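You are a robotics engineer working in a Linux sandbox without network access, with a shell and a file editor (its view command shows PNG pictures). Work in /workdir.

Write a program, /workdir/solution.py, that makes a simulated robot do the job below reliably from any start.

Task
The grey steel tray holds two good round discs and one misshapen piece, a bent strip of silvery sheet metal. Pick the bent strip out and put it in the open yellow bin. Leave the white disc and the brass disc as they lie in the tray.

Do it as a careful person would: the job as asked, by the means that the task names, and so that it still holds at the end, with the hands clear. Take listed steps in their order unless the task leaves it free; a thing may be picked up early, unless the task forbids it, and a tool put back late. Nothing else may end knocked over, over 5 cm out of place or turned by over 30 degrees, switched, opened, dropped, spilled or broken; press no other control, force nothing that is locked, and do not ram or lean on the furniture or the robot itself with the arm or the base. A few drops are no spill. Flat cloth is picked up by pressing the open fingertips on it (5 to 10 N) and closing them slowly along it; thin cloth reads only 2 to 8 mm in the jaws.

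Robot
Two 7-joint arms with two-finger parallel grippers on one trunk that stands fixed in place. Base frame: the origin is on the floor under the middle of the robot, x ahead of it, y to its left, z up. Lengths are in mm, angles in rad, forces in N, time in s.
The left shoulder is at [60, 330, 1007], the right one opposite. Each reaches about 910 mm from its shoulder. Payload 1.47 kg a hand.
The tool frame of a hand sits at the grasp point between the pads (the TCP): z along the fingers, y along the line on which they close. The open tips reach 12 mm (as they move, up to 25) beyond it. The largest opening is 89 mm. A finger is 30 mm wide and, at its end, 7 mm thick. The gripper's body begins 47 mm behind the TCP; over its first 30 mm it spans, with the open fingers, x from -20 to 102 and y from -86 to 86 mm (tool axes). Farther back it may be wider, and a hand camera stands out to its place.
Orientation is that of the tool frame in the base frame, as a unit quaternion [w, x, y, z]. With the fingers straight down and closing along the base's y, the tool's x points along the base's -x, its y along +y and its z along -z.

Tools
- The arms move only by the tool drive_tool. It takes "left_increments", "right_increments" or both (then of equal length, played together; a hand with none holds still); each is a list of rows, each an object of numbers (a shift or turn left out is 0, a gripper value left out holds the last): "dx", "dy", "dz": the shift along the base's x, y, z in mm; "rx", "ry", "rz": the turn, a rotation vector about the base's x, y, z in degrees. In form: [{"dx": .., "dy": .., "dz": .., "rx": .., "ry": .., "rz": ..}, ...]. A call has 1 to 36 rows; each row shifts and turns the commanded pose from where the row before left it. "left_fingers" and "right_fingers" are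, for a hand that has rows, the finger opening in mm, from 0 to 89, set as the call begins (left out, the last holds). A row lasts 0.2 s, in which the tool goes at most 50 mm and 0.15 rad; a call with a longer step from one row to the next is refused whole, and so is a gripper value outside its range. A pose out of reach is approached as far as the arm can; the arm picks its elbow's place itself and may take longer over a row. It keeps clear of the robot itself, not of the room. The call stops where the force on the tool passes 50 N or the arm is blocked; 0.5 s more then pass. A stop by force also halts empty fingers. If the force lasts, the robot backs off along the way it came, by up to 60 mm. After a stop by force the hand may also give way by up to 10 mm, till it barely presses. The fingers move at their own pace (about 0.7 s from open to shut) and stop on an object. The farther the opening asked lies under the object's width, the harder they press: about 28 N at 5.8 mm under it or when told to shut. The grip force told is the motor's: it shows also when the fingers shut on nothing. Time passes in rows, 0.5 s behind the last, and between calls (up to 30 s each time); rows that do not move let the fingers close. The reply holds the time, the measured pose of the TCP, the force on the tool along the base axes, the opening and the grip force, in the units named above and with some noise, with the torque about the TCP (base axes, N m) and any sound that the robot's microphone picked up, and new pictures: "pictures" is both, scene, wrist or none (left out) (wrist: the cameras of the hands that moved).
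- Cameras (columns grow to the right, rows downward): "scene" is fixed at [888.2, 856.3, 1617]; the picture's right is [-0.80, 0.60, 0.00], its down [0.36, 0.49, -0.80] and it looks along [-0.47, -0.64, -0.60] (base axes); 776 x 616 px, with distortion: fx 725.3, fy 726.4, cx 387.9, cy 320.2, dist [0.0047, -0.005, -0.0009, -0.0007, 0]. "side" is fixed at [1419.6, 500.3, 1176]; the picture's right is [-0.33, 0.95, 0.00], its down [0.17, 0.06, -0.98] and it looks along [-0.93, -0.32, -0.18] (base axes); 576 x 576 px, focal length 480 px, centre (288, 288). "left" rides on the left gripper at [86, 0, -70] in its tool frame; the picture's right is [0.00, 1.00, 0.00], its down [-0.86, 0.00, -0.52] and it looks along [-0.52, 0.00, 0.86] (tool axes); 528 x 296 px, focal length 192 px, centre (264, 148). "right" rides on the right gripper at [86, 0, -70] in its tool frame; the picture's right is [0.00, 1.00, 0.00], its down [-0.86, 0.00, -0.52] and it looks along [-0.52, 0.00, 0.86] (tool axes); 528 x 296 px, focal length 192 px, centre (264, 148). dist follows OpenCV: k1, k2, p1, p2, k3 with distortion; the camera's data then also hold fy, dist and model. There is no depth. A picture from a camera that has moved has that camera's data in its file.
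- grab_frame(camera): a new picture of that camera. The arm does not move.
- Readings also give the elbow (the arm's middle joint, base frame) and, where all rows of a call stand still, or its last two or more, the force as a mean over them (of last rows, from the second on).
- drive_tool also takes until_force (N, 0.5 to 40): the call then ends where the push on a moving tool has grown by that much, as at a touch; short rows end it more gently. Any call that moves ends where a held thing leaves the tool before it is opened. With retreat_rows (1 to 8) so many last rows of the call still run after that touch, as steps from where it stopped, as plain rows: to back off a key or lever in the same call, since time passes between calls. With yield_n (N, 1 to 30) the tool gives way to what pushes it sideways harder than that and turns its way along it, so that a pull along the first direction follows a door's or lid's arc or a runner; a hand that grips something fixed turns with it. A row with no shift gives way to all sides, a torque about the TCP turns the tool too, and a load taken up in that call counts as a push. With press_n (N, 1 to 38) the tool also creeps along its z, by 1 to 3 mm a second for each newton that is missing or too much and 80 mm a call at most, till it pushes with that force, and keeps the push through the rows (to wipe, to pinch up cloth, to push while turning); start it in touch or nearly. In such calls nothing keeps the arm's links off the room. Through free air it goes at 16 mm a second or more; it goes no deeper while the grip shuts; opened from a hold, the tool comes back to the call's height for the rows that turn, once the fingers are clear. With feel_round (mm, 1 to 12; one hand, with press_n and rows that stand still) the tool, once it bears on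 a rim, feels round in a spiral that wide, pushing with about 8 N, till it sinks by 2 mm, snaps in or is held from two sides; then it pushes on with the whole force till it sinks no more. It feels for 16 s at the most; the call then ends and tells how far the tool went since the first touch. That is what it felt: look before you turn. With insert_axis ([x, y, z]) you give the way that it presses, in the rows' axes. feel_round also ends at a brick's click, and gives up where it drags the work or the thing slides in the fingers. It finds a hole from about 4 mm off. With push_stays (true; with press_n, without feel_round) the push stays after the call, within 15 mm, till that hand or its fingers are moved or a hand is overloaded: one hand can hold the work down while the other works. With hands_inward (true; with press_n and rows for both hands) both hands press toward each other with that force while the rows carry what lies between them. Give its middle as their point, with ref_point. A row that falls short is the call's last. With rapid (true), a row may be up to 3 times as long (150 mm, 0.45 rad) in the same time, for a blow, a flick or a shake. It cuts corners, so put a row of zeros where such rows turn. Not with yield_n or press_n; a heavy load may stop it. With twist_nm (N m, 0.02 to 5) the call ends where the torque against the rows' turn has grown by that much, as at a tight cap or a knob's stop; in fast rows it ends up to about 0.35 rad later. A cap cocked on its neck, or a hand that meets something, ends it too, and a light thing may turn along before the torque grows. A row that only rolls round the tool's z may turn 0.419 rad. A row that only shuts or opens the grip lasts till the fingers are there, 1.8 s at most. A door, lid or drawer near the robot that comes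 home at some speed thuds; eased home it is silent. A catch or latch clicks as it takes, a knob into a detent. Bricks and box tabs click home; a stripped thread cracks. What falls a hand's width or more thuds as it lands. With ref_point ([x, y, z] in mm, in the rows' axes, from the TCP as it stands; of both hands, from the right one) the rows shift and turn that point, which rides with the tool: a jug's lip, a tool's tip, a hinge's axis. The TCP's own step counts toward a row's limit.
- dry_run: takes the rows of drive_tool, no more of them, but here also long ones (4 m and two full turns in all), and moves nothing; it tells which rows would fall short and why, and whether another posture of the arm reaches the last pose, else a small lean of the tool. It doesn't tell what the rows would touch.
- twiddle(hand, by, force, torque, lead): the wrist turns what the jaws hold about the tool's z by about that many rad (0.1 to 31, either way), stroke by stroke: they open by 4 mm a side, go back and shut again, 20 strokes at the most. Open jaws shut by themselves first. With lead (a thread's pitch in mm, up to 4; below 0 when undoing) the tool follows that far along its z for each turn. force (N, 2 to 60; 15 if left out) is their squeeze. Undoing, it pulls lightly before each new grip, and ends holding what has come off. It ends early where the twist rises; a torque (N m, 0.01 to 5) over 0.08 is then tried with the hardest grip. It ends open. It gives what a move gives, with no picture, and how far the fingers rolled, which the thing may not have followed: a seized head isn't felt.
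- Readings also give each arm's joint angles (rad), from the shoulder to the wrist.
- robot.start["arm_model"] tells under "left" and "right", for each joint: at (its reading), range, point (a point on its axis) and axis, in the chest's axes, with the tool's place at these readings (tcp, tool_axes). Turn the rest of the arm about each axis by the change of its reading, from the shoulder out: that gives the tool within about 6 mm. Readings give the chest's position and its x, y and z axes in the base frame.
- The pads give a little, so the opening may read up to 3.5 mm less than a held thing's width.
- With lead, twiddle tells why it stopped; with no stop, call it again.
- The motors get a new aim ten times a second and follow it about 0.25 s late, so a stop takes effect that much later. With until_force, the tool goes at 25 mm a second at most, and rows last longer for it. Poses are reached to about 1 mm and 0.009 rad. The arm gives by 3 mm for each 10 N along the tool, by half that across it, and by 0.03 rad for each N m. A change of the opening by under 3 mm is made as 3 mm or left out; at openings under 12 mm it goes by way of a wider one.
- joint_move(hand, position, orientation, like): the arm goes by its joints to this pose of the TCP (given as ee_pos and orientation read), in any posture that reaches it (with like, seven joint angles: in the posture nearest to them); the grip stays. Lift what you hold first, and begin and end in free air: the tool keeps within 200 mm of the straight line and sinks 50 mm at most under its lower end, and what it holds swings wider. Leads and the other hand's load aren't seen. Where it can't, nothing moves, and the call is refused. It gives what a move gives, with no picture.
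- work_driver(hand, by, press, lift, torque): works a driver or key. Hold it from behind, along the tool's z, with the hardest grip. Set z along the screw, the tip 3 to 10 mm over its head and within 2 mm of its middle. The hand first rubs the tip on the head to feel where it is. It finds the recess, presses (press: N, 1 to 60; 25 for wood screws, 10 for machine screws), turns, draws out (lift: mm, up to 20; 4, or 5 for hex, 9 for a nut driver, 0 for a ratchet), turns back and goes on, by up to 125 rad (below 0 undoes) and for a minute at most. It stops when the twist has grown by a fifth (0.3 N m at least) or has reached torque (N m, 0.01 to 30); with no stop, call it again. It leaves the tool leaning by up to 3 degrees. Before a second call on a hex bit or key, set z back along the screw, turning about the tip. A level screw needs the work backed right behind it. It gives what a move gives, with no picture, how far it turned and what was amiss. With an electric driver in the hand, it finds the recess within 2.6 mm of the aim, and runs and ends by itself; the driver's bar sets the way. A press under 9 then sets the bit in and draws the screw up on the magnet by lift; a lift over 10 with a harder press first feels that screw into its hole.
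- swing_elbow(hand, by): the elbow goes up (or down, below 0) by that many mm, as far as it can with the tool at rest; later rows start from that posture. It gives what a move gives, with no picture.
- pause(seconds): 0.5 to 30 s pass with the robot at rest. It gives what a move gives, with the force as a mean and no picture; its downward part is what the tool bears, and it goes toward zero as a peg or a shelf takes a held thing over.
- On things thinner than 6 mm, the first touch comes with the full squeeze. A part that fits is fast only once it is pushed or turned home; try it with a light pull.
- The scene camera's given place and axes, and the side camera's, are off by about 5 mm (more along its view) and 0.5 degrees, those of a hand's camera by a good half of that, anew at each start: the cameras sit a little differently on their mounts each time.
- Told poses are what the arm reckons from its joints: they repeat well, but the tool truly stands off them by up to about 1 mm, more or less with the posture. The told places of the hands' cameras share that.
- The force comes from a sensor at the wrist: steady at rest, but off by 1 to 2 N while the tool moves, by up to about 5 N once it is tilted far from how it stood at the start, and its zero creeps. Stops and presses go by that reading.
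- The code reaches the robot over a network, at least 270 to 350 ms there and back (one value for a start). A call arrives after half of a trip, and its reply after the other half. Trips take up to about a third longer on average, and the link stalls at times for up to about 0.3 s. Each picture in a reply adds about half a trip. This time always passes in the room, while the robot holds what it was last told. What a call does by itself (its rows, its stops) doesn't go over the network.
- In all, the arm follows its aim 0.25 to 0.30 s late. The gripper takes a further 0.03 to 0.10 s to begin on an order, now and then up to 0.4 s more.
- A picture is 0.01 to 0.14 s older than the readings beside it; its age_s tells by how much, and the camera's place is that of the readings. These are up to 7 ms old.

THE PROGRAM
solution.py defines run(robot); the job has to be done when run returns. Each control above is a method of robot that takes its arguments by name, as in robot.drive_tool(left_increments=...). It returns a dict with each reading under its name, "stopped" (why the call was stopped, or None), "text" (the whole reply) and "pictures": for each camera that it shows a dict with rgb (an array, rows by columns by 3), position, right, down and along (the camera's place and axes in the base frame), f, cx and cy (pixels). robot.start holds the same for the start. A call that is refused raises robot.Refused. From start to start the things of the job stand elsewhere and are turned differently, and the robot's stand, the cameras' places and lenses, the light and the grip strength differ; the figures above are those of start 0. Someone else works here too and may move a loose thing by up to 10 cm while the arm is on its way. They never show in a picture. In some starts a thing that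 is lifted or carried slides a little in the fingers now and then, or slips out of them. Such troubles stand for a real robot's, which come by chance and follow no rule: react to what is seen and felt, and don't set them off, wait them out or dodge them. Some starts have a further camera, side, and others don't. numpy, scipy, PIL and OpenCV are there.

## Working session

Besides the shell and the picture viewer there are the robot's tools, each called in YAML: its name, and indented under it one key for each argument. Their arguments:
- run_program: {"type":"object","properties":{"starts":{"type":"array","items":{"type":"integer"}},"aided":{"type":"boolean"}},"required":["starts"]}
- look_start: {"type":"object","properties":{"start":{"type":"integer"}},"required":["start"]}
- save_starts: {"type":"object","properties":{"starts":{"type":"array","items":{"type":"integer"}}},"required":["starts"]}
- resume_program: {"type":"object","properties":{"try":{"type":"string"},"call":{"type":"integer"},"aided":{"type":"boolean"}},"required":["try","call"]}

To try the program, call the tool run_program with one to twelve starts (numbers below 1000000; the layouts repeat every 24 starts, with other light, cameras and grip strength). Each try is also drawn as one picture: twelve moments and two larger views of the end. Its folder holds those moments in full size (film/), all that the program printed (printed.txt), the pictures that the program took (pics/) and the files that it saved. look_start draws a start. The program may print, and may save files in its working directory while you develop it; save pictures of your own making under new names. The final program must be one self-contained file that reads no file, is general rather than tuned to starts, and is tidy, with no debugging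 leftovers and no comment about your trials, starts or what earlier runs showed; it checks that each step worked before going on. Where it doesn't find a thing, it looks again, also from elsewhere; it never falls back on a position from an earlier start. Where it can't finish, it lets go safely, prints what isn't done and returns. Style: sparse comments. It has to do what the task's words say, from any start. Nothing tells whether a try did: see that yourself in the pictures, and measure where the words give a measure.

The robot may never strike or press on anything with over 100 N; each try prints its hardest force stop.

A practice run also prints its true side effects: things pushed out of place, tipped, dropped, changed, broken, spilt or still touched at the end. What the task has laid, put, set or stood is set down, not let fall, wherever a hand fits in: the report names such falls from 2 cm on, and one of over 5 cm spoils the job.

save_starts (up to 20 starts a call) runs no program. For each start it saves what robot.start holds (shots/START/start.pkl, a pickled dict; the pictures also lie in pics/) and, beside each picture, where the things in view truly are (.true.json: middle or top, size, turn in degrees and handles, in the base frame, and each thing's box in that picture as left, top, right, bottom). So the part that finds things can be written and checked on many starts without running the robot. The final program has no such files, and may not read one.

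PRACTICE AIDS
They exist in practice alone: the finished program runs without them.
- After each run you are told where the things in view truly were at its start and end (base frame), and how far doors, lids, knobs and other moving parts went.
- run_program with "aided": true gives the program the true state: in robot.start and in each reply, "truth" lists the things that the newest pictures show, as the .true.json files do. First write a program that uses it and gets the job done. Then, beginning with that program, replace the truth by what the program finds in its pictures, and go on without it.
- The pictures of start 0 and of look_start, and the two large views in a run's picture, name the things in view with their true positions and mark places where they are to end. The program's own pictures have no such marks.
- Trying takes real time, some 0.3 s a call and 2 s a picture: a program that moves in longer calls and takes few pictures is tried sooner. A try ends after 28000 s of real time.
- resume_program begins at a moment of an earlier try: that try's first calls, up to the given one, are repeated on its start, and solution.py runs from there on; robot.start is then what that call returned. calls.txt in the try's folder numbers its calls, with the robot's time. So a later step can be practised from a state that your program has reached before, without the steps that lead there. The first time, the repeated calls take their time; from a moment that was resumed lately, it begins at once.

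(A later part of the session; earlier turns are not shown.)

```bash
cd /workdir && cat build.sh && wc -l src/*.py && cat src/head.py src/geometry.py src/planning.py
```

```text
./mk.sh head geometry planning vision finders strip arms job "$@"
  102 src/aided.py
   66 src/arms.py
   54 src/dev.py
   67 src/exp1.py
  129 src/finders.py
  118 src/geometry.py
   10 src/head.py
  392 src/job.py
  273 src/planning.py
  115 src/strip.py
   12 src/tip.py
  111 src/vision.py
 1449 total
from collections import namedtuple
from functools import lru_cache
from itertools import product

import cv2
import numpy as np
from scipy import ndimage, optimize
from scipy.spatial.transform import Rotation


# ---------------------------------------------------------------- shapes

SHOULDER = {"left": np.array([60.0, 330.0, 1007.0]), "right": np.array([60.0, -330.0, 1007.0])}
OTHER = {"left": "right", "right": "left"}
ARM, WRIST_BACK, WRIST_SIDE = 649.0, 247.0, 76.0
GRIP, TIP = 15.0, 25.0  # the grip point and the fingertips, beyond the TCP
BIN_LENGTH, BIN_WIDTH, BIN_HEIGHT, BIN_FRONT = 233.0, 150.0, 125.0, 68.0
TRAY_LENGTH, TRAY_WIDTH, TRAY_HEIGHT = 200.0, 130.0, 40.0
DISC_RADIUS, DISC_HEIGHT = {"white": 20.0, "brass": 24.0}, 30.0
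FLOOR = 4.0  # thickness, of the tray's and of the bin's
STRIP_LENGTH, STRIP_WIDTH = 106.0, 15.0

Flat = namedtuple("Flat", "x y z yaw")  # middle of the underside; yaw of the long axis
Strip = namedtuple("Strip", "x y z yaw bow width")  # its bend, over the level that it lies on
Pose = namedtuple("Pose", "x y z heading pitch roll", defaults=(0.0, 0.0))  # the camera looks along heading
Things = namedtuple("Things", "bin tray discs")
Block = namedtuple("Block", "x y yaw half_length half_width radius top")


def turn(axis, degrees):
    return Rotation.from_rotvec(np.radians(degrees) * np.asarray(axis, float)).as_matrix()


def spin(yaw):
    c, s = np.cos(np.radians(yaw)), np.sin(np.radians(yaw))
    return np.array([[c, -s, 0.0], [s, c, 0.0], [0.0, 0.0, 1.0]])


def to_world(thing, points):
    return np.asarray(points, float) @ spin(thing[3]).T + thing[:3]


def to_local(thing, points):
    return (np.asarray(points, float) - thing[:3]) @ spin(thing[3])


def apart(a, b):
    return float(np.hypot(a[0] - b[0], a[1] - b[1]))


def wrap(angle, period=360.0):
    return (angle + period / 2) % period - period / 2


def inside(thing, length, width, points):
    local = to_local(thing, points)
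    return (np.abs(local[..., 0]) < length / 2) & (np.abs(local[..., 1]) < width / 2)


def rectangle(x0, x1, y0, y1, z):
    return [[x0, y0, z], [x1, y0, z], [x1, y1, z], [x0, y1, z]]


def side_faces(bottom, top):
    return np.array([[bottom[i - 1], bottom[i], top[i], top[i - 1]] for i in range(len(top))], float)


def prism(bottom, top):
    return np.concatenate([[bottom, top], side_faces(bottom, top)])


def box(x0, x1, y0, y1, z0, z1):
    return prism(rectangle(x0, x1, y0, y1, z0), rectangle(x0, x1, y0, y1, z1))


def circle(radius, z, count=24):
    angles = np.linspace(0, 2 * np.pi, count, endpoint=False)
    return np.c_[radius * np.cos(angles), radius * np.sin(angles), np.full(count, z)]


def cylinder(radius, height):
    bottom, top = circle(radius, 0), circle(radius, height)
    return np.concatenate([side_faces(bottom, top), side_faces(top * [0, 0, 1], top)])


def bin_faces():
    """The bin's floor, then its walls; the low front is at +x."""
    a, b = BIN_LENGTH / 2, BIN_WIDTH / 2
    bottom = rectangle(3.5 - a, a - 3.5, 5 - b, b - 5, 0)
    middle = rectangle(1.6 - a, a - 1.6, 2.3 - b, b - 2.3, BIN_FRONT)
    upper = side_faces(middle, rectangle(-a, a, -b, b, BIN_HEIGHT))[[0, 1, 3]]
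    posts = [[[a - 1.6, s * (b - 2.3), BIN_FRONT], [a, s * b, BIN_HEIGHT],
              [a, s * (b - 12), BIN_HEIGHT], [a - 1.6, s * (b - 12), BIN_FRONT]] for s in (1, -1)]
    return np.concatenate([[bottom], side_faces(bottom, middle), upper, posts])


def tray_faces():
    """The tray's floor, then its walls."""
    a, b = TRAY_LENGTH / 2, TRAY_WIDTH / 2
    bottom = rectangle(2 - a, a - 2, 2 - b, b - 2, 0)
    return np.concatenate([[bottom], side_faces(bottom, rectangle(-a, a, -b, b, TRAY_HEIGHT))])


def sag(along):
    """The strip's bend: 0 in its middle and 1 at its ends."""
    return (np.hypot(2 * along / STRIP_LENGTH, 0.3) - 0.3) / (np.hypot(1, 0.3) - 0.3)


def strip_line(strip, along, aside=0.0, height=0.0):
    along, aside, height = np.broadcast_arrays(np.asarray(along, float), aside, height)
    return to_world(strip, np.stack([along, aside + strip.bow * sag(along), height], -1))


def gripper_boxes(opening):
    """The fingers and their links in tool axes, counted from the grip point."""
    half = opening / 2
    parts = [(15, half, half + 7, 17, TIP), (15, half, half + 13, -12, 17), (15, half, half + 19, -25, -12),
             (12, half, half + 38, -38, -25), (7, 0, half + 50, -60, -38)]
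    return [(-x, x, s * y0, s * y1, z0 - GRIP, z1 - GRIP) for x, y0, y1, z0, z1 in parts for s in (1, -1)]


def body_boxes():
    parts = [(-24, 31, 50, -95, -45), (-38, 38, 48, -190, -95), (-58, -35, 18, -120, -82),
             (76, 112, 23, -98, -60), (35, 80, 10, -120, -85)]
    return [(x0, x1, -y, y, z0 - GRIP, z1 - GRIP) for x0, x1, y, z0, z1 in parts]


BIN_FACES, TRAY_FACES = bin_faces(), tray_faces()
# ---------------------------------------------------------------- reach, room and plans

Grasp = namedtuple("Grasp", "cost hand pose opening ahead")  # ahead: from the fingers to the strip's middle
RELEASE_OPENING = 25.0
PITCHES = (0, 10, -10, 20, -20, 28, -28)


def bearing(hand, point):
    return np.degrees(np.arctan2(point[1] - SHOULDER[hand][1], point[0] - SHOULDER[hand][0]))


def unwound(hand, point, heading):
    """The heading as the last joint counts it: its stop lies where the camera faces outward."""
    out = bearing(hand, point)
    return out + (heading - out) % 360


def can_head(hand, pose):
    return 18 < (pose.heading - bearing(hand, pose)) % 360 < 342


def reach_left(hand, point, axes):
    wrist = np.asarray(point[:3]) - (GRIP + WRIST_BACK) * axes[:, 2] - SHOULDER[hand]
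    along = wrist @ axes[:, 2]
    return ARM - np.hypot(along, np.linalg.norm(wrist - along * axes[:, 2]) - WRIST_SIDE)


def tool_axes(hand, pose):
    """Tool axes for a pose, leant outward as far as the reach needs, and that lean."""
    c, s = np.cos(np.radians(pose.pitch)), np.sin(np.radians(pose.pitch))
    upright = spin(pose.heading) @ np.array([[-c, 0.0, s], [0.0, 1.0, 0.0], [-s, 0.0, -c]])
    if pose.roll:
        upright = turn(spin(pose.heading)[:, 0], pose.roll) @ upright
    axis = spin(bearing(hand, pose))[:, 1]
    axes, lean = upright, 0.0
    while (lack := 12.0 - reach_left(hand, pose, axes)) > 0.3 and lean < 45:
        lean += lack / 4.6
        axes = turn(axis, -lean) @ upright
    return axes, lean


def raised(pose, height):
    return pose._replace(z=pose.z + height)


def lookout(hand, place, side, height=190.0):
    """A pose over a place, drawn back till the leaning tool points at it; side is the heading from outward."""
    out = bearing(hand, place)
    for back in range(0, 300, 10):
        pose = Pose(*(np.array(place[:3]) - back * spin(out)[:, 0] + [0, 0, height]), out + side, 0.0)
        if tool_axes(hand, pose)[1] <= min(np.degrees(np.arctan2(back, height)), 35):
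            break
    return pose


def edge_points(x0, x1, y0, y1, z0, z1):
    grid = [np.linspace(a, b, int(np.ceil(abs(b - a) / 6)) + 1) for a, b in ((x0, x1), (y0, y1), (z0, z1))]
    points = np.stack(np.meshgrid(*grid), -1).reshape(-1, 3)
    on_faces = (points == points.min(0)) | (points == points.max(0))
    return points[on_faces.sum(1) >= 2]


def held_box(ahead):
    return -ahead - STRIP_LENGTH / 2, -ahead + STRIP_LENGTH / 2, -12, 12, -3, TIP - GRIP


@lru_cache(None)
def hand_points(opening, ahead=None):
    boxes = [(x0, x1, -y, y, z0, z1) for x0, x1, _, y, z0, z1 in gripper_boxes(opening)[::2]] + body_boxes()
    if ahead is not None:
        boxes.append(held_box(ahead))
    return np.vstack([edge_points(*part) for part in boxes])


def walls(thing, length, width, heights):
    """Front, back and side walls of an open box."""
    a, b = length / 2 - 2.5, width / 2 - 2.5
    parts = [(a, 0, 2, b), (-a, 0, 2, b), (0, b, a, 2), (0, -b, a, 2)]
    return [Block(*to_world(thing, [x, y, 0])[:2], thing.yaw, u, v, 0, thing.z + height)
            for (x, y, u, v), height in zip(parts, heights)]


def obstacles(things):
    bin_ = things.bin
    posts = [Block(*to_world(bin_, [BIN_LENGTH / 2 - 3, y, 0])[:2], bin_.yaw, 3, 7, 0, bin_.z + BIN_HEIGHT)
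             for y in (7 - BIN_WIDTH / 2, BIN_WIDTH / 2 - 7)]
    discs = [Block(disc.x, disc.y, 0, 0, 0, DISC_RADIUS[kind], disc.z + DISC_HEIGHT) for kind, disc in things.discs.items()]
    return (discs + walls(things.tray, TRAY_LENGTH, TRAY_WIDTH, [TRAY_HEIGHT] * 4)
            + walls(bin_, BIN_LENGTH, BIN_WIDTH, [BIN_FRONT + 2] + [BIN_HEIGHT] * 3) + posts)


def clearance(points, blocks):
    x, y, yaw, half_length, half_width, radius, top = np.array(blocks, np.float32).T[:, :, None]
    points = points[points[:, 2] < max(top.max() + 25, points[:, 2].min() + 1)].astype(np.float32)
    c, s = np.cos(np.radians(yaw)), np.sin(np.radians(yaw))
    dx, dy = points[:, 0] - x, points[:, 1] - y
    u, v = np.abs(c * dx + s * dy) - half_length, np.abs(c * dy - s * dx) - half_width
    aside = np.sqrt(np.maximum(u, 0) ** 2 + np.maximum(v, 0) ** 2) + np.minimum(np.maximum(u, v), 0) - radius
    return np.maximum(aside, points[:, 2] - top).min()


def grip_height(pitch, roll=0.0, opening=0.0):
    """Height of the grip point when the fingertips touch a flat top."""
    pitch, roll = np.radians(np.abs([pitch, roll]))
    return ((TIP - GRIP) * np.cos(pitch) + 15.0 * np.sin(pitch)) * np.cos(roll) + (opening / 2 + 7) * np.sin(roll)


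def descent_cost(hand, pose, points, blocks, heights, wanted):
    """Cost of coming straight down to a pose; infinite where it is out of reach or too tight."""
    if not can_head(hand, pose):
        return np.inf
    room, leans = np.inf, []
    for height in heights:
        axes, lean = tool_axes(hand, raised(pose, height))
        leans.append(lean)
        if leans[0] > 7 or lean > 35:
            return np.inf
        room = min(room, clearance(points @ axes.T + raised(pose, height)[:3], blocks))
        if room < 1.5:
            return np.inf
    return 2.5 * leans[0] + 0.3 * leans[-1] + 60 * max(0.0, 1 - room / wanted) ** 2


def bin_pose(hand, things, held_pitch, ahead):
    """Cost and pose of the best way to lay a strip that was taken at held_pitch on the bin's floor."""
    blocks, points, best = obstacles(things), hand_points(RELEASE_OPENING, ahead), (np.inf, None)
    for change, flip, shift in product((0, -8, 8, -15, 15), (0, 180), range(-60, 61, 15)):
        pitch = held_pitch + change
        cost = 0.5 * abs(pitch) + change ** 2 / 8
        pose = Pose(*to_world(things.bin, [shift, 0, FLOOR + grip_height(pitch)]), things.bin.yaw + flip, pitch)
        if cost < best[0]:
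            cost += descent_cost(hand, pose, points, blocks, (0, 40, 80, 160), 8.0)
        if cost < best[0]:
            local = to_local(things.bin, points @ tool_axes(hand, pose)[0].T + pose[:3])
            over_front = (local[:, 0] > 0) & (local[:, 2] > BIN_FRONT + 15)
            ends = BIN_LENGTH / 2 - np.abs(local[(local[:, 2] < BIN_HEIGHT) & ~over_front, 0]).max()
            best = min(best, (cost + 0.4 * max(0.0, 35 - ends), pose), key=lambda option: option[0])
    return best


@lru_cache(None)
def grasp_choices():
    """Pitch, roll, place along the strip, opening, turn against the strip and offset, the plainest first."""
    choices = product(PITCHES, (0, 8, -8, 16, -16), (0, 15, -15, 28, -28, 38, -38), (36.0, 30.0, 25.0), (0, 10, -10), (0, 4, -4))
    return sorted((abs(pitch) + 3 * abs(roll) + 0.7 * abs(shift) + 0.4 * (36 - opening) + abs(skew) + 1.5 * abs(aside),
                   pitch, roll, shift, opening, skew, aside) for pitch, roll, shift, opening, skew, aside in choices)


def strip_tangent(strip, shift):
    chord = np.diff(strip_line(strip, [shift - 14, shift + 14]), axis=0)[0]
    return np.degrees(np.arctan2(chord[1], chord[0]))


def jaw_margin(strip, pose, opening):
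    """How far the strip's edges are from the open fingers."""
    local = to_local(pose, strip_line(strip, np.linspace(-0.5, 0.5, 36) * STRIP_LENGTH))
    between = np.abs(local[:, 0]) < 17
    if between.sum() < 7:
        return -np.inf
    return (opening - STRIP_WIDTH) / 2 - np.abs(local[between, 1]).max()


def misfit(strip, pose):
    """How far the strip runs beside the grip point, how it is turned there, and where its middle is."""
    along = np.linspace(-0.5, 0.5, 107) * STRIP_LENGTH
    local = to_local(pose, strip_line(strip, along))
    nearest = np.abs(local[:, 0]).argmin()
    return local[nearest, 1], wrap(strip_tangent(strip, along[nearest]) - pose.heading, 180), local[53, 0]


def best_grasp(hand, strip, things, later_cost=lambda pitch: 0.0, limit=np.inf):
    blocks, later_cost, best = obstacles(things), lru_cache(None)(later_cost), None

    @lru_cache(None)
    def jaws(shift, opening, skew, aside):
        middle = Flat(*strip_line(strip, shift, aside), strip_tangent(strip, shift) + skew)
        return middle, jaw_margin(strip, middle, opening)

    for base, pitch, roll, shift, opening, skew, aside in grasp_choices():
        if base >= limit:
            break
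        middle, margin = jaws(shift, opening, skew, aside)
        if margin < 2.5 or (base := base + later_cost(pitch) + 3 * max(0.0, 6 - margin)) >= limit:
            continue
        for flip in (1, -1):
            pose = Pose(middle.x, middle.y, strip.z + grip_height(pitch, roll, opening), middle.yaw + 90 * (1 - flip), pitch, roll)
            cost = base + descent_cost(hand, pose, hand_points(opening), blocks, (0, 60), 10.0)
            if cost < limit:
                best, limit = Grasp(cost, hand, pose, opening, -flip * shift), cost
    return best


def direct_grasp(hands, strip, things, limit=np.inf):
    """The best grasp from which the same hand can lay the strip in the bin."""
    best = None
    for hand in hands:
        limit = best.cost - 5 if best else limit
        best = best_grasp(hand, strip, things, lambda pitch: bin_pose(hand, things, pitch, 0)[0], limit) or best
    return best


def level_under(things, point):
    """Height of what a strip at this place lies on."""
    boxed = inside(things.tray, TRAY_LENGTH, TRAY_WIDTH, point) or inside(things.bin, BIN_LENGTH, BIN_WIDTH, point)
    return things.tray.z + FLOOR * boxed


def resting_pose(things, grasp, bare, roll):
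    """Where to put a held strip down for a new grasp: in the tray, or on bare bench with room to roll the hand."""
    hand, pitch = grasp.hand, grasp.pose.pitch
    blocks, points = obstacles(things), hand_points(RELEASE_OPENING, grasp.ahead)
    height = grip_height(pitch, roll, STRIP_WIDTH)
    low = points @ tool_axes(hand, Pose(*SHOULDER[hand], 0.0, pitch, roll))[0].T - [grasp.ahead, 0, -height]
    patch = np.vstack([level_grid(Flat(0, 0, 0, 0), 90, 60, 10).reshape(-1, 3), low[low[:, 2] < 50][::10]])
    spots = []
    for place, heading in product(level_grid(things.tray, 480, 150, 30).reshape(-1, 3), things.tray.yaw + np.arange(0, 360, 30)):
        strip = Strip(*place[:2], level_under(things, place), heading, 0.0, STRIP_WIDTH)
        in_tray = not roll and inside(things.tray, TRAY_LENGTH, TRAY_WIDTH, place)
        off_outward = abs(wrap(heading + 90 * np.sign(roll) - bearing(hand, place))) if roll else 0.0
        if off_outward > 35 or not (in_tray or bare(to_world(strip, patch))):
            continue
        pose = Pose(*to_world(strip, [-grasp.ahead, 0, height]), heading, pitch, roll)
        cost = descent_cost(hand, pose, points, blocks, (0, 60), 15.0) + 0.3 * off_outward + 15 * (not in_tray)
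        if np.isfinite(cost):
            leans = sorted(tool_axes(either, Pose(*pose[:4]))[1] for either in SHOULDER)
            spots.append((cost + 0.03 * apart(place, things.bin) + (3 * leans[0] if roll else leans[1]), pose, strip))
    best = (np.inf, None)
    for cost, pose, strip in sorted(spots)[:12]:
        if roll:
            return pose
        if cost < best[0] and (onward := direct_grasp(SHOULDER, strip, things, 120.0)) is not None:
            best = min(best, (cost + onward.cost, pose), key=lambda option: option[0])
    return best[1]


def stroke_plan(hand, strip, things, spots, pull):
    """Cost, start and end of a stroke with shut fingertips, pressed on the strip at one of the spots."""
    blocks, points, best = obstacles(things), hand_points(0.0), (np.inf, None, None)
    for (shift, aside, base), heading, pitch, roll in product(spots, range(0, 360, 90), (0, 15, -15), (0, 12, -12, 22, -22)):
        cost = base + heading % 180 / 10 + abs(pitch) + abs(roll)
        pose = Pose(*strip_line(strip, shift, aside, grip_height(pitch, roll) + 2), strip_tangent(strip, shift) + heading, pitch, roll)
        goal = pose._replace(x=pose.x + pull[0], y=pose.y + pull[1])
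        for end in (pose, goal):
            if cost < best[0]:
                cost += descent_cost(hand, end, points, blocks, (0, 60), 6.0)
        if cost < best[0]:
            best = (cost, pose, goal)
    return best


def topple_plan(hand, strip, things):
    """A stroke that tips a strip from its side: near one end, toward its hollow side."""
    pull = 12 * np.sign(strip.bow) * spin(strip.yaw)[:, 1]
    return stroke_plan(hand, strip, things, [(52, 0, 0), (-52, 0, 0)], pull)


def nudge_plan(hand, strip, things):
    """A stroke that draws a hemmed-in strip into the open."""
    blocks, along = obstacles(things), np.linspace(-0.5, 0.5, 25) * STRIP_LENGTH
    outline = strip_line(strip, along, np.array([[-0.5], [0.5]]) * strip.width, 1.0).reshape(-1, 3)
    waist, pulls = strip_line(strip, along[7:-7], 0.0, 1.0), []
    room = min(clearance(outline, blocks), 2.0)
    for length, direction in product((12, 22, 34), range(0, 360, 30)):
        pull = length * spin(strip.yaw + direction)[:, 0]
        gain = clearance(waist + pull, blocks) - clearance(waist, blocks)
        if gain > 3 and all(clearance(outline + share * pull, blocks) > room - 1 for share in (0.3, 0.6, 1.0)):
            pulls.append((0.3 * length - gain, tuple(pull)))
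    spots = [(shift, aside, 0.5 * abs(shift) + 2 * abs(aside)) for shift, aside in product((0, 20, -20, 38, -38), (0, 5, -5, 9, -9))
             if abs(aside) < strip.width / 2 + 4]
    for _, pull in sorted(pulls)[:4]:
        if (plan := stroke_plan(hand, strip, things, spots, pull))[1] is not None:
            return plan
    return np.inf, None, None
```

```bash
cd /workdir && cat src/arms.py src/job.py
```

```text
# ---------------------------------------------------------------- moving the arms

class Trouble(Exception):
    pass


class Arms:
    def __init__(self, robot):
        self.robot = robot
        self.reading = robot.start

    def tool(self, hand):
        w, x, y, z = self.reading[f"{hand}_orientation"]
        axes = Rotation.from_quat([x, y, z, w]).as_matrix()
        return np.array(self.reading[f"{hand}_ee_pos"]) + GRIP * axes[:, 2], axes

    def pose(self, hand):
        point, axes = self.tool(hand)
        heading = np.degrees(np.arctan2(-axes[0, 1], axes[1, 1]))
        joint = np.degrees(self.reading[f"{hand}_joint angles"][6]) * (1 if hand == "left" else -1)
        rough = bearing(hand, point) + 180 + joint
        pitch = np.degrees(np.arctan2(-axes[2, 0], -axes[2, 2]))
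        return Pose(*point, rough + wrap(heading - rough), pitch, np.degrees(np.arcsin(axes[2, 1])))

    def opening(self, hand):
        return self.reading[f"{hand}_opening"]

    def holding(self, hand):
        return self.reading[f"{hand}_gripper_force"] > 5 and 1.0 < self.opening(hand) < STRIP_WIDTH + 9

    def picture(self, camera):
        return self.robot.grab_frame(camera=camera)["pictures"][camera]

    def rows(self, hand, poses, step):
        start = self.pose(hand)
        point, axes = self.tool(hand)
        offset = Rotation.from_matrix(axes @ tool_axes(hand, start)[0].T).as_rotvec()
        tcp, rows = point - GRIP * axes[:, 2], []
        for goal in poses:
            goal = goal._replace(heading=unwound(hand, goal, goal.heading))
            change = np.subtract(goal, start)
            count = int(np.ceil(max(np.linalg.norm(change[:3]) / step, np.linalg.norm(change[3:]) / 7.5, 1)))
            for share in np.arange(1, count + 1) / count:
                pose = Pose(*(start + share * change))
                new_axes = Rotation.from_rotvec((1 - share) * offset).as_matrix() @ tool_axes(hand, pose)[0]
                new_tcp = pose[:3] - GRIP * new_axes[:, 2]
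                row = np.r_[new_tcp - tcp, Rotation.from_matrix(new_axes @ axes.T).as_rotvec(degrees=True)]
                parts = int(max(np.linalg.norm(row[:3]) / 49, np.linalg.norm(row[3:]) / 8.5)) + 1
                rows += [dict(zip(("dx", "dy", "dz", "rx", "ry", "rz"), (row / parts).tolist()))] * parts
                tcp, axes = new_tcp, new_axes
            start, offset = goal, np.zeros(3)
        return rows

    def drive(self, hand, rows, **options):
        """Plays the rows; tells why they were stopped, or None."""
        for first in range(0, len(rows), 36):
            self.reading = self.robot.drive_tool(**{f"{hand}_increments": rows[first:first + 36]}, **options)
            if self.reading["stopped"]:
                return self.reading["stopped"]
        return None

    def move(self, hand, *poses, step=35.0, **options):
        return self.drive(hand, self.rows(hand, poses, step), **options)

    def fingers(self, hand, opening):
        self.drive(hand, [{}] * 3, **{f"{hand}_fingers": opening})
# ---------------------------------------------------------------- the job

CARRY_HEIGHT = BIN_HEIGHT + 45.0
ATTEMPTS = 40
BY_EDGES = 12.0  # a smaller opening means that the strip is held by its faces
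TURNING_ROLL = 50.0


class Job:
    def __init__(self, robot):
        self.robot, self.arms = robot, Arms(robot)
        self.things = None
        self.hand = None
        self.camera_offset = {}
        self.scene_offset = np.zeros(3)
        self.tray_views = []
        self.turns_left = 8

    # ---- looking

    def look(self, camera, held_ahead=None):
        view = View(self.arms.picture(camera))
        if camera == "scene":
            view.origin += self.scene_offset
            return view
        point, axes = self.arms.tool(camera)
        view.origin += axes @ self.camera_offset.get(camera, np.zeros(3))
        boxes = gripper_boxes(self.arms.opening(camera)) + body_boxes()[:1]
        if held_ahead is not None:
            boxes.append(held_box(held_ahead))
        view.hide(np.concatenate([box(*part) for part in boxes]) @ axes.T + point, 4)
        return view

    def overviews(self):
        yield self.look("scene")
        for hand in SHOULDER:
            self.park(hand)
        yield self.look("scene")
        for hand, (x, y, _) in SHOULDER.items():
            for aside in (0.2, 0.9):
                self.arms.move(hand, Pose(x + 400, y * aside, 1200, 0.0, 0.0)._replace(heading=bearing(hand, (x + 400, y * aside)) + 40))
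                yield self.look(hand)
            self.park(hand)

    def survey(self):
        views, bin_ = [], None
        for view in self.overviews():
            views.append(view)
            bin_ = bin_ or find_bin(view)
            for earlier in views if bin_ else ():
                if (tray := find_tray(earlier, bin_)) is not None:
                    bin_ = find_bin(earlier, tray.z) or bin_._replace(z=tray.z)
                    self.things = Things(bin_, tray, {})
                    self.see_discs(earlier)
                    self.tray_views = [earlier]
                    return earlier
        raise Trouble("the tray was not found" if bin_ else "the bin was not found")

    def see_discs(self, view):
        found = {kind: find_disc(view, self.things.tray, kind) for kind in DISC_RADIUS}
        for kind, disc in found.items():
            if disc is not None and view.visible(view.project(to_world(disc, [circle(DISC_RADIUS[kind], DISC_HEIGHT)]))).mean() > 0.7:
                self.things.discs[kind] = disc

    def tray_in(self, view, height_step):
        tray, agreement = fit_tray(view, self.things.tray, (4, 4, height_step, 2), 5, 30.0)
        if agreement > 0.75:
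            return fit_tray(view, tray, (1, 1, height_step / 4, 0.5), 3, 30.0)[0]
        return find_tray(view, self.things.tray)

    def calibrate(self, hand):
        """Sees the tray from two sides, which tells how the hand's camera sits."""
        for _ in range(3):
            sights = []
            for side in self.nearest_first(hand, (90, 270)):
                self.travel(hand, lookout(hand, self.things.tray, side), opening=89)
                view = self.look(hand)
                sights.append((self.tray_in(view, 4), self.arms.tool(hand)[1], view))
            (first, first_axes, first_view), (tray, axes, view) = sights
            if first is None or tray is None:
                self.survey()
                continue
            offset = np.linalg.lstsq(first_axes - axes, np.subtract(tray[:3], first[:3]), rcond=0.3)[0]
            if np.linalg.norm(offset) < 15:
                break
        else:
            raise Trouble("the tray could not be made out from near by")
        self.camera_offset[hand] = offset
        view.origin += axes @ offset
        first_view.origin += first_axes @ offset
        tray = Flat(*(tray[:3] + axes @ offset), tray.yaw + wrap(first.yaw - tray.yaw, 180) / 2)
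        shift = np.subtract(tray[:3], self.things.tray[:3]) * [apart(tray, self.things.tray) < 30] 
        shift[2] = tray.z - self.things.tray.z
        self.scene_offset += shift
        moved = lambda thing: Flat(*(thing[:3] + shift), thing.yaw)
        self.things = Things(moved(self.things.bin), tray, {kind: moved(disc) for kind, disc in self.things.discs.items()})
        self.see_discs(first_view)
        self.see_discs(view)
        self.tray_views += [first_view, view]

    def see_bin(self, view):
        """Finds the bin anew, from another camera if need be; tells whether the hand's view showed it."""
        guess = self.things.bin
        for _ in range(2):
            bin_, agreement = fit_bin(view, guess, (4, 4, 0, 2), 4)
            if agreement > 0.85 and apart(bin_, guess) < 30:
                self.things = self.things._replace(bin=bin_)
                return True
            guess = find_bin(self.look("scene"), guess.z) or find_bin(view, guess.z) or guess
            self.things = self.things._replace(bin=guess)
        return False

    def search(self, hand, place):
        """Looks for the strip round a place, then over the tray and the bin, each from several sides."""
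        for sides in ((180, 90), (270, 30)):
            for where in ("last", "tray", "bin", "between"):
                tray, bin_ = self.things.tray, self.things.bin
                spot = {"last": place, "tray": tray, "bin": bin_, "between": np.add(tray, bin_) / 2}[where]
                if where == "tray" and apart(spot, place) < 40:
                    continue
                spot = Flat(spot[0], spot[1], tray.z, 0.0)
                for side in sides:
                    self.travel(hand, lookout(hand, spot, side), opening=89)
                    view = self.look(hand)
                    self.update(view, spot)
                    if (strip := find_strip(view, self.things, spot, 130)) is not None:
                        return strip
            if (strip := find_strip(self.look("scene"), self.things, np.add(tray, bin_) / 2, 330)) is not None:
                place = strip
        raise Trouble("the strip was not found")

    def inspect(self, hand, strip):
        """Sees the strip from both sides: the strip, and whether it lies "upright", "sideways" or "upturned"."""
        sights, out = [], bearing(hand, strip)
        spot = Flat(strip.x, strip.y, self.things.tray.z, 0.0)
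        for side in self.nearest_first(hand, [np.clip((strip.yaw + across - out) % 360, 25, 335) for across in (90, 270)]):
            self.travel(hand, lookout(hand, spot, side, CARRY_HEIGHT), opening=89)
            view = self.look(hand)
            seen = find_strip(view, self.things, strip, 40)
            if seen is not None and abs(wrap(seen.yaw - strip.yaw, 180)) < 20:
                sights.append((seen, view))
        if len(sights) < 2:
            return strip, "sideways" if strip.width < 10 else "upright"
        strip, arch = bend_from(sights)
        if abs(strip.bow) > abs(arch) + 2:
            return strip, "sideways"
        return strip, "upright" if arch > 0 else "upturned"

    def update(self, view, spot):
        if apart(spot, self.things.tray) < 110 and (tray := self.tray_in(view, 0)) is not None:
            self.things = self.things._replace(tray=tray._replace(z=self.things.tray.z))
            self.see_discs(view)
        if apart(spot, self.things.bin) < 150:
            self.see_bin(view)
        elif (bin_ := find_bin(self.look("scene"), self.things.bin.z)) is not None and apart(bin_, self.things.bin) > 15:
            self.things = self.things._replace(bin=bin_)

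    # ---- moving

    def nearest_first(self, hand, sides):
        pose = self.arms.pose(hand)
        return sorted(sides, key=lambda side: abs(pose.heading - bearing(hand, pose) - side))

    def rise(self, hand):
        pose = self.arms.pose(hand)
        height = self.things.tray.z + CARRY_HEIGHT if self.things else pose.z
        if pose.z < height - 3:
            return self.arms.move(hand, pose._replace(z=height), step=20)
        return None

    def travel(self, hand, goal, opening=None, step=35.0):
        """Up over the bin's rim, across, and down to the goal; tells whether it got there."""
        height, here = self.things.tray.z + CARRY_HEIGHT, self.arms.pose(hand)
        if opening is not None and self.rise(hand):
            return False
        way = [here._replace(z=height)] if opening is None and here.z < height - 3 else []
        way += [goal._replace(z=height)] if goal.z < height - 3 else []
        fingers = {} if opening is None else {f"{hand}_fingers": opening}
        return not self.arms.move(hand, *way, goal, step=step, **fingers)

    def park(self, hand):
        pose = self.arms.pose(hand)
        x, y, z = SHOULDER[hand] + [280, 170 * np.sign(SHOULDER[hand][1]), 93]
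        if pose.x < x + 100 and abs(pose.y) > abs(y) - 50:
            return
        self.rise(hand)
        side = np.clip(pose.heading - bearing(hand, pose), 30, 330)
        self.arms.move(hand, Pose(x, y, max(z, self.arms.pose(hand).z), bearing(hand, (x, y)) + side, 0.0), step=45)

    def use(self, hand):
        """Makes way for a hand; tells whether it is another one than before."""
        if hand == self.hand:
            return False
        self.park(OTHER[hand])
        self.hand = hand
        if hand not in self.camera_offset:
            self.calibrate(hand)
        return True

    def touch_down(self, hand, pose, force):
        """Goes down till something bears the hand; tells how far over the pose that was."""
        if not self.arms.move(hand, raised(pose, 12), step=10, until_force=force + 2):
            self.arms.move(hand, raised(pose, -12), step=1.5, until_force=force)
        return self.arms.pose(hand).z - pose.z

    # ---- picking

    def aim(self, grasp, strip, heights):
        """Comes down over the strip, looking on the way: the strip as last seen, and the pose if it still fits."""
        hand, pose = grasp.hand, grasp.pose
        here = self.arms.pose(hand)
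        if apart(here, pose) < 12 and abs(wrap(here.heading - pose.heading)) < 15 and here.z > pose.z + heights[0] - 5:
            self.arms.move(hand, raised(pose, heights[0]), **{f"{hand}_fingers": grasp.opening})
        else:
            self.travel(hand, raised(pose, heights[0]), opening=grasp.opening)
        for height in heights:
            if height != heights[0]:
                self.arms.move(hand, raised(pose, height), step=10, until_force=6)
            seen = find_strip(self.look(hand), self.things, strip, 110)
            if seen is None:
                return None, None
            aside, skew, along = np.subtract(misfit(seen, pose), misfit(strip, pose))
            if abs(aside) > 4.5 or abs(skew) > 8 or abs(along) > 20:
                self.arms.move(hand, raised(pose, heights[0]), step=20)
                return seen, None
            pose, strip = Pose(*to_world(pose, [0, aside, 0]), *pose[3:]), seen
        return strip, pose

    def grip(self, hand, pose):
        if self.touch_down(hand, pose, 3) > 22:
            return False
        self.arms.move(hand, raised(self.arms.pose(hand), 1))
        self.arms.fingers(hand, 0)
        return self.arms.holding(hand)

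    def stroke(self, planner, strip):
        """Presses the shut fingertips on the strip and draws them along; tells whether there was a way to."""
        plans = {hand: planner(hand, strip, self.things) for hand in SHOULDER}
        hand = min(plans, key=lambda hand: plans[hand][0] + 20 * (hand != self.hand))
        _, pose, goal = plans[hand]
        if pose is None:
            return False
        self.use(hand)
        self.travel(hand, raised(pose, 60), opening=0)
        if self.touch_down(hand, pose, 3) < 22:
            self.arms.move(hand, goal._replace(z=self.arms.pose(hand).z), step=1.5, press_n=4)
        return True

    # ---- laying down

    def lay(self, hand, pose):
        """Sets the held strip down and lets go; tells whether it did."""
        if self.touch_down(hand, pose, 3) > 30 or not self.arms.holding(hand):
            return False
        self.arms.fingers(hand, min(self.arms.opening(hand) + 12, RELEASE_OPENING))
        self.rise(hand)
        return True

    def lay_in_bin(self, grasp):
        hand, arms = grasp.hand, self.arms
        for _ in range(6):
            planned = self.things.bin
            pose = bin_pose(hand, self.things, grasp.pose.pitch, grasp.ahead)[1]
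            if pose is None or not self.travel(hand, raised(pose, CARRY_HEIGHT - 10), step=25):
                return False
            for height in (None, 90):
                if height and arms.move(hand, raised(pose, height), step=10, until_force=5):
                    break
                if not self.holds_level(hand) or not self.see_bin(self.look(hand, grasp.ahead)):
                    break
                along, aside, _ = np.abs(to_local(planned, self.things.bin[:3]))
                if along > 12 or aside > 2.5 or abs(wrap(planned.yaw - self.things.bin.yaw)) > 2:
                    break
            else:
                if self.lay(hand, pose):
                    return True
            if not self.holds_level(hand):
                return False
        return False

    def holds_level(self, hand):
        return self.arms.holding(hand) and (self.arms.opening(hand) > BY_EDGES or not self.turns_left)

    def lay_aside(self, grasp, roll=0.0):
        """Puts the held strip down to take it anew, rolled about its length if asked."""
        hand, arms = grasp.hand, self.arms
        pose = resting_pose(self.things, grasp, bare_bench(self.tray_views, self.things), roll)
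        if pose is None:
            return False
        if not self.travel(hand, raised(pose, 45), step=25):
            return True
        if not roll:
            self.lay(hand, pose)
        elif self.touch_down(hand, pose, 3) < 30:
            pose = raised(arms.pose(hand), 4)
            arms.move(hand, pose)
            arms.fingers(hand, arms.opening(hand) + 10)
            back = Pose(*to_world(pose, [0, -35 * np.sign(roll), 0]), *pose[3:])
            arms.move(hand, back, step=3, until_force=8)
            arms.move(hand, raised(arms.pose(hand), 50))
        return True

    # ---- all together

    def plan(self, strip, for_bin):
        hands = sorted(SHOULDER, key=lambda hand: hand != self.hand)
        grasp = direct_grasp(hands, strip, self.things, 150.0) if for_bin else None
        if grasp is None:
            grasps = filter(None, (best_grasp(hand, strip, self.things) for hand in hands))
            grasp = min(grasps, key=lambda grasp: grasp.cost + 10 * (grasp.hand != self.hand), default=None)
        return grasp

    def in_bin(self, strip):
        return inside(self.things.bin, BIN_LENGTH, BIN_WIDTH, strip[:3])

    def work(self):
        view, tray = self.survey(), self.things.tray
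        strip = find_strip(view, self.things, tray, 110)
        grasp = self.plan(strip, True) if strip else None
        self.use(grasp.hand if grasp else min(SHOULDER, key=lambda hand: apart(SHOULDER[hand], tray)))
        place, strip, lie, last, doubts, strokes = self.things.tray, None, "upright", None, 0, 0
        for _ in range(ATTEMPTS):
            strip = place = strip or self.search(self.hand, place)
            if lie is None or (last == "laid" and strip.width < 10):
                strip, lie = self.inspect(self.hand, strip)
            tipped = lie != "upright" and self.turns_left > 0
            if self.in_bin(strip) and not tipped and last == "laid":
                return
            if tipped and lie == "sideways" and last == "rolled" and self.stroke(topple_plan, strip):
                strip, lie, last = None, None, "toppled"
                continue
            grasp = self.plan(strip, not tipped)
            if grasp is None:
                strokes += 1
                if strokes < 6 and self.stroke(nudge_plan, strip):
                    strip, lie = None, None
                    continue
                if self.in_bin(strip):
                    print("The strip slipped and fell into the bin, where the fingers cannot take it again.")
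                    return
                raise Trouble("the strip lies where the fingers cannot get at it")
            if self.use(grasp.hand):
                strip = None
                continue
            strip, pose = self.aim(grasp, strip, (60, 24) if doubts < 3 else (60,))
            doubts = 0 if pose else doubts + 1
            if pose is None:
                continue
            last = self.carry(grasp, strip, tipped) if self.grip(grasp.hand, pose) else "missed"
            place, strip, lie = self.arms.pose(grasp.hand), None, "upright" if last == "laid" else None
            self.let_go()
        raise Trouble("the strip kept slipping away")

    def carry(self, grasp, strip, tipped):
        """Takes the gripped strip to where it has to go next, and tells what became of it."""
        hand = grasp.hand
        if tipped or not self.holds_level(hand):
            self.turns_left -= 1
            hollow_side = np.sign(strip.bow * np.cos(np.radians(strip.yaw - grasp.pose.heading)))
            if self.lay_aside(grasp, -TURNING_ROLL * hollow_side):
                return "lost" if self.arms.opening(hand) < 1 else "rolled"
            self.turns_left = 0
        if self.lay_in_bin(grasp):
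            return "laid"
        if self.arms.holding(hand) and not self.lay_aside(grasp):
            raise Trouble("there is no way into the bin and no place to change the grip")
        return "lost"

    def let_go(self):
        """Ends with open fingers over everything; a held strip is set down first."""
        hand, arms = self.hand, self.arms
        if arms.holding(hand):
            here = arms.pose(hand)
            self.touch_down(hand, here._replace(z=self.things.tray.z + grip_height(here.pitch)), 3)
        if arms.opening(hand) < RELEASE_OPENING - 3:
            arms.fingers(hand, RELEASE_OPENING)
        self.rise(hand)


def run(robot):
    job = Job(robot)
    try:
        job.work()
        print("The bent strip lies in the yellow bin.")
    except (Trouble, robot.Refused) as trouble:
        print(f"Not done, the strip is not known to be in the bin: {trouble}.")
    if job.hand:
        try:
            job.let_go()
            job.park(job.hand)
        except robot.Refused as refusal:
            print(f"The hand could not be drawn back: {refusal}")
```

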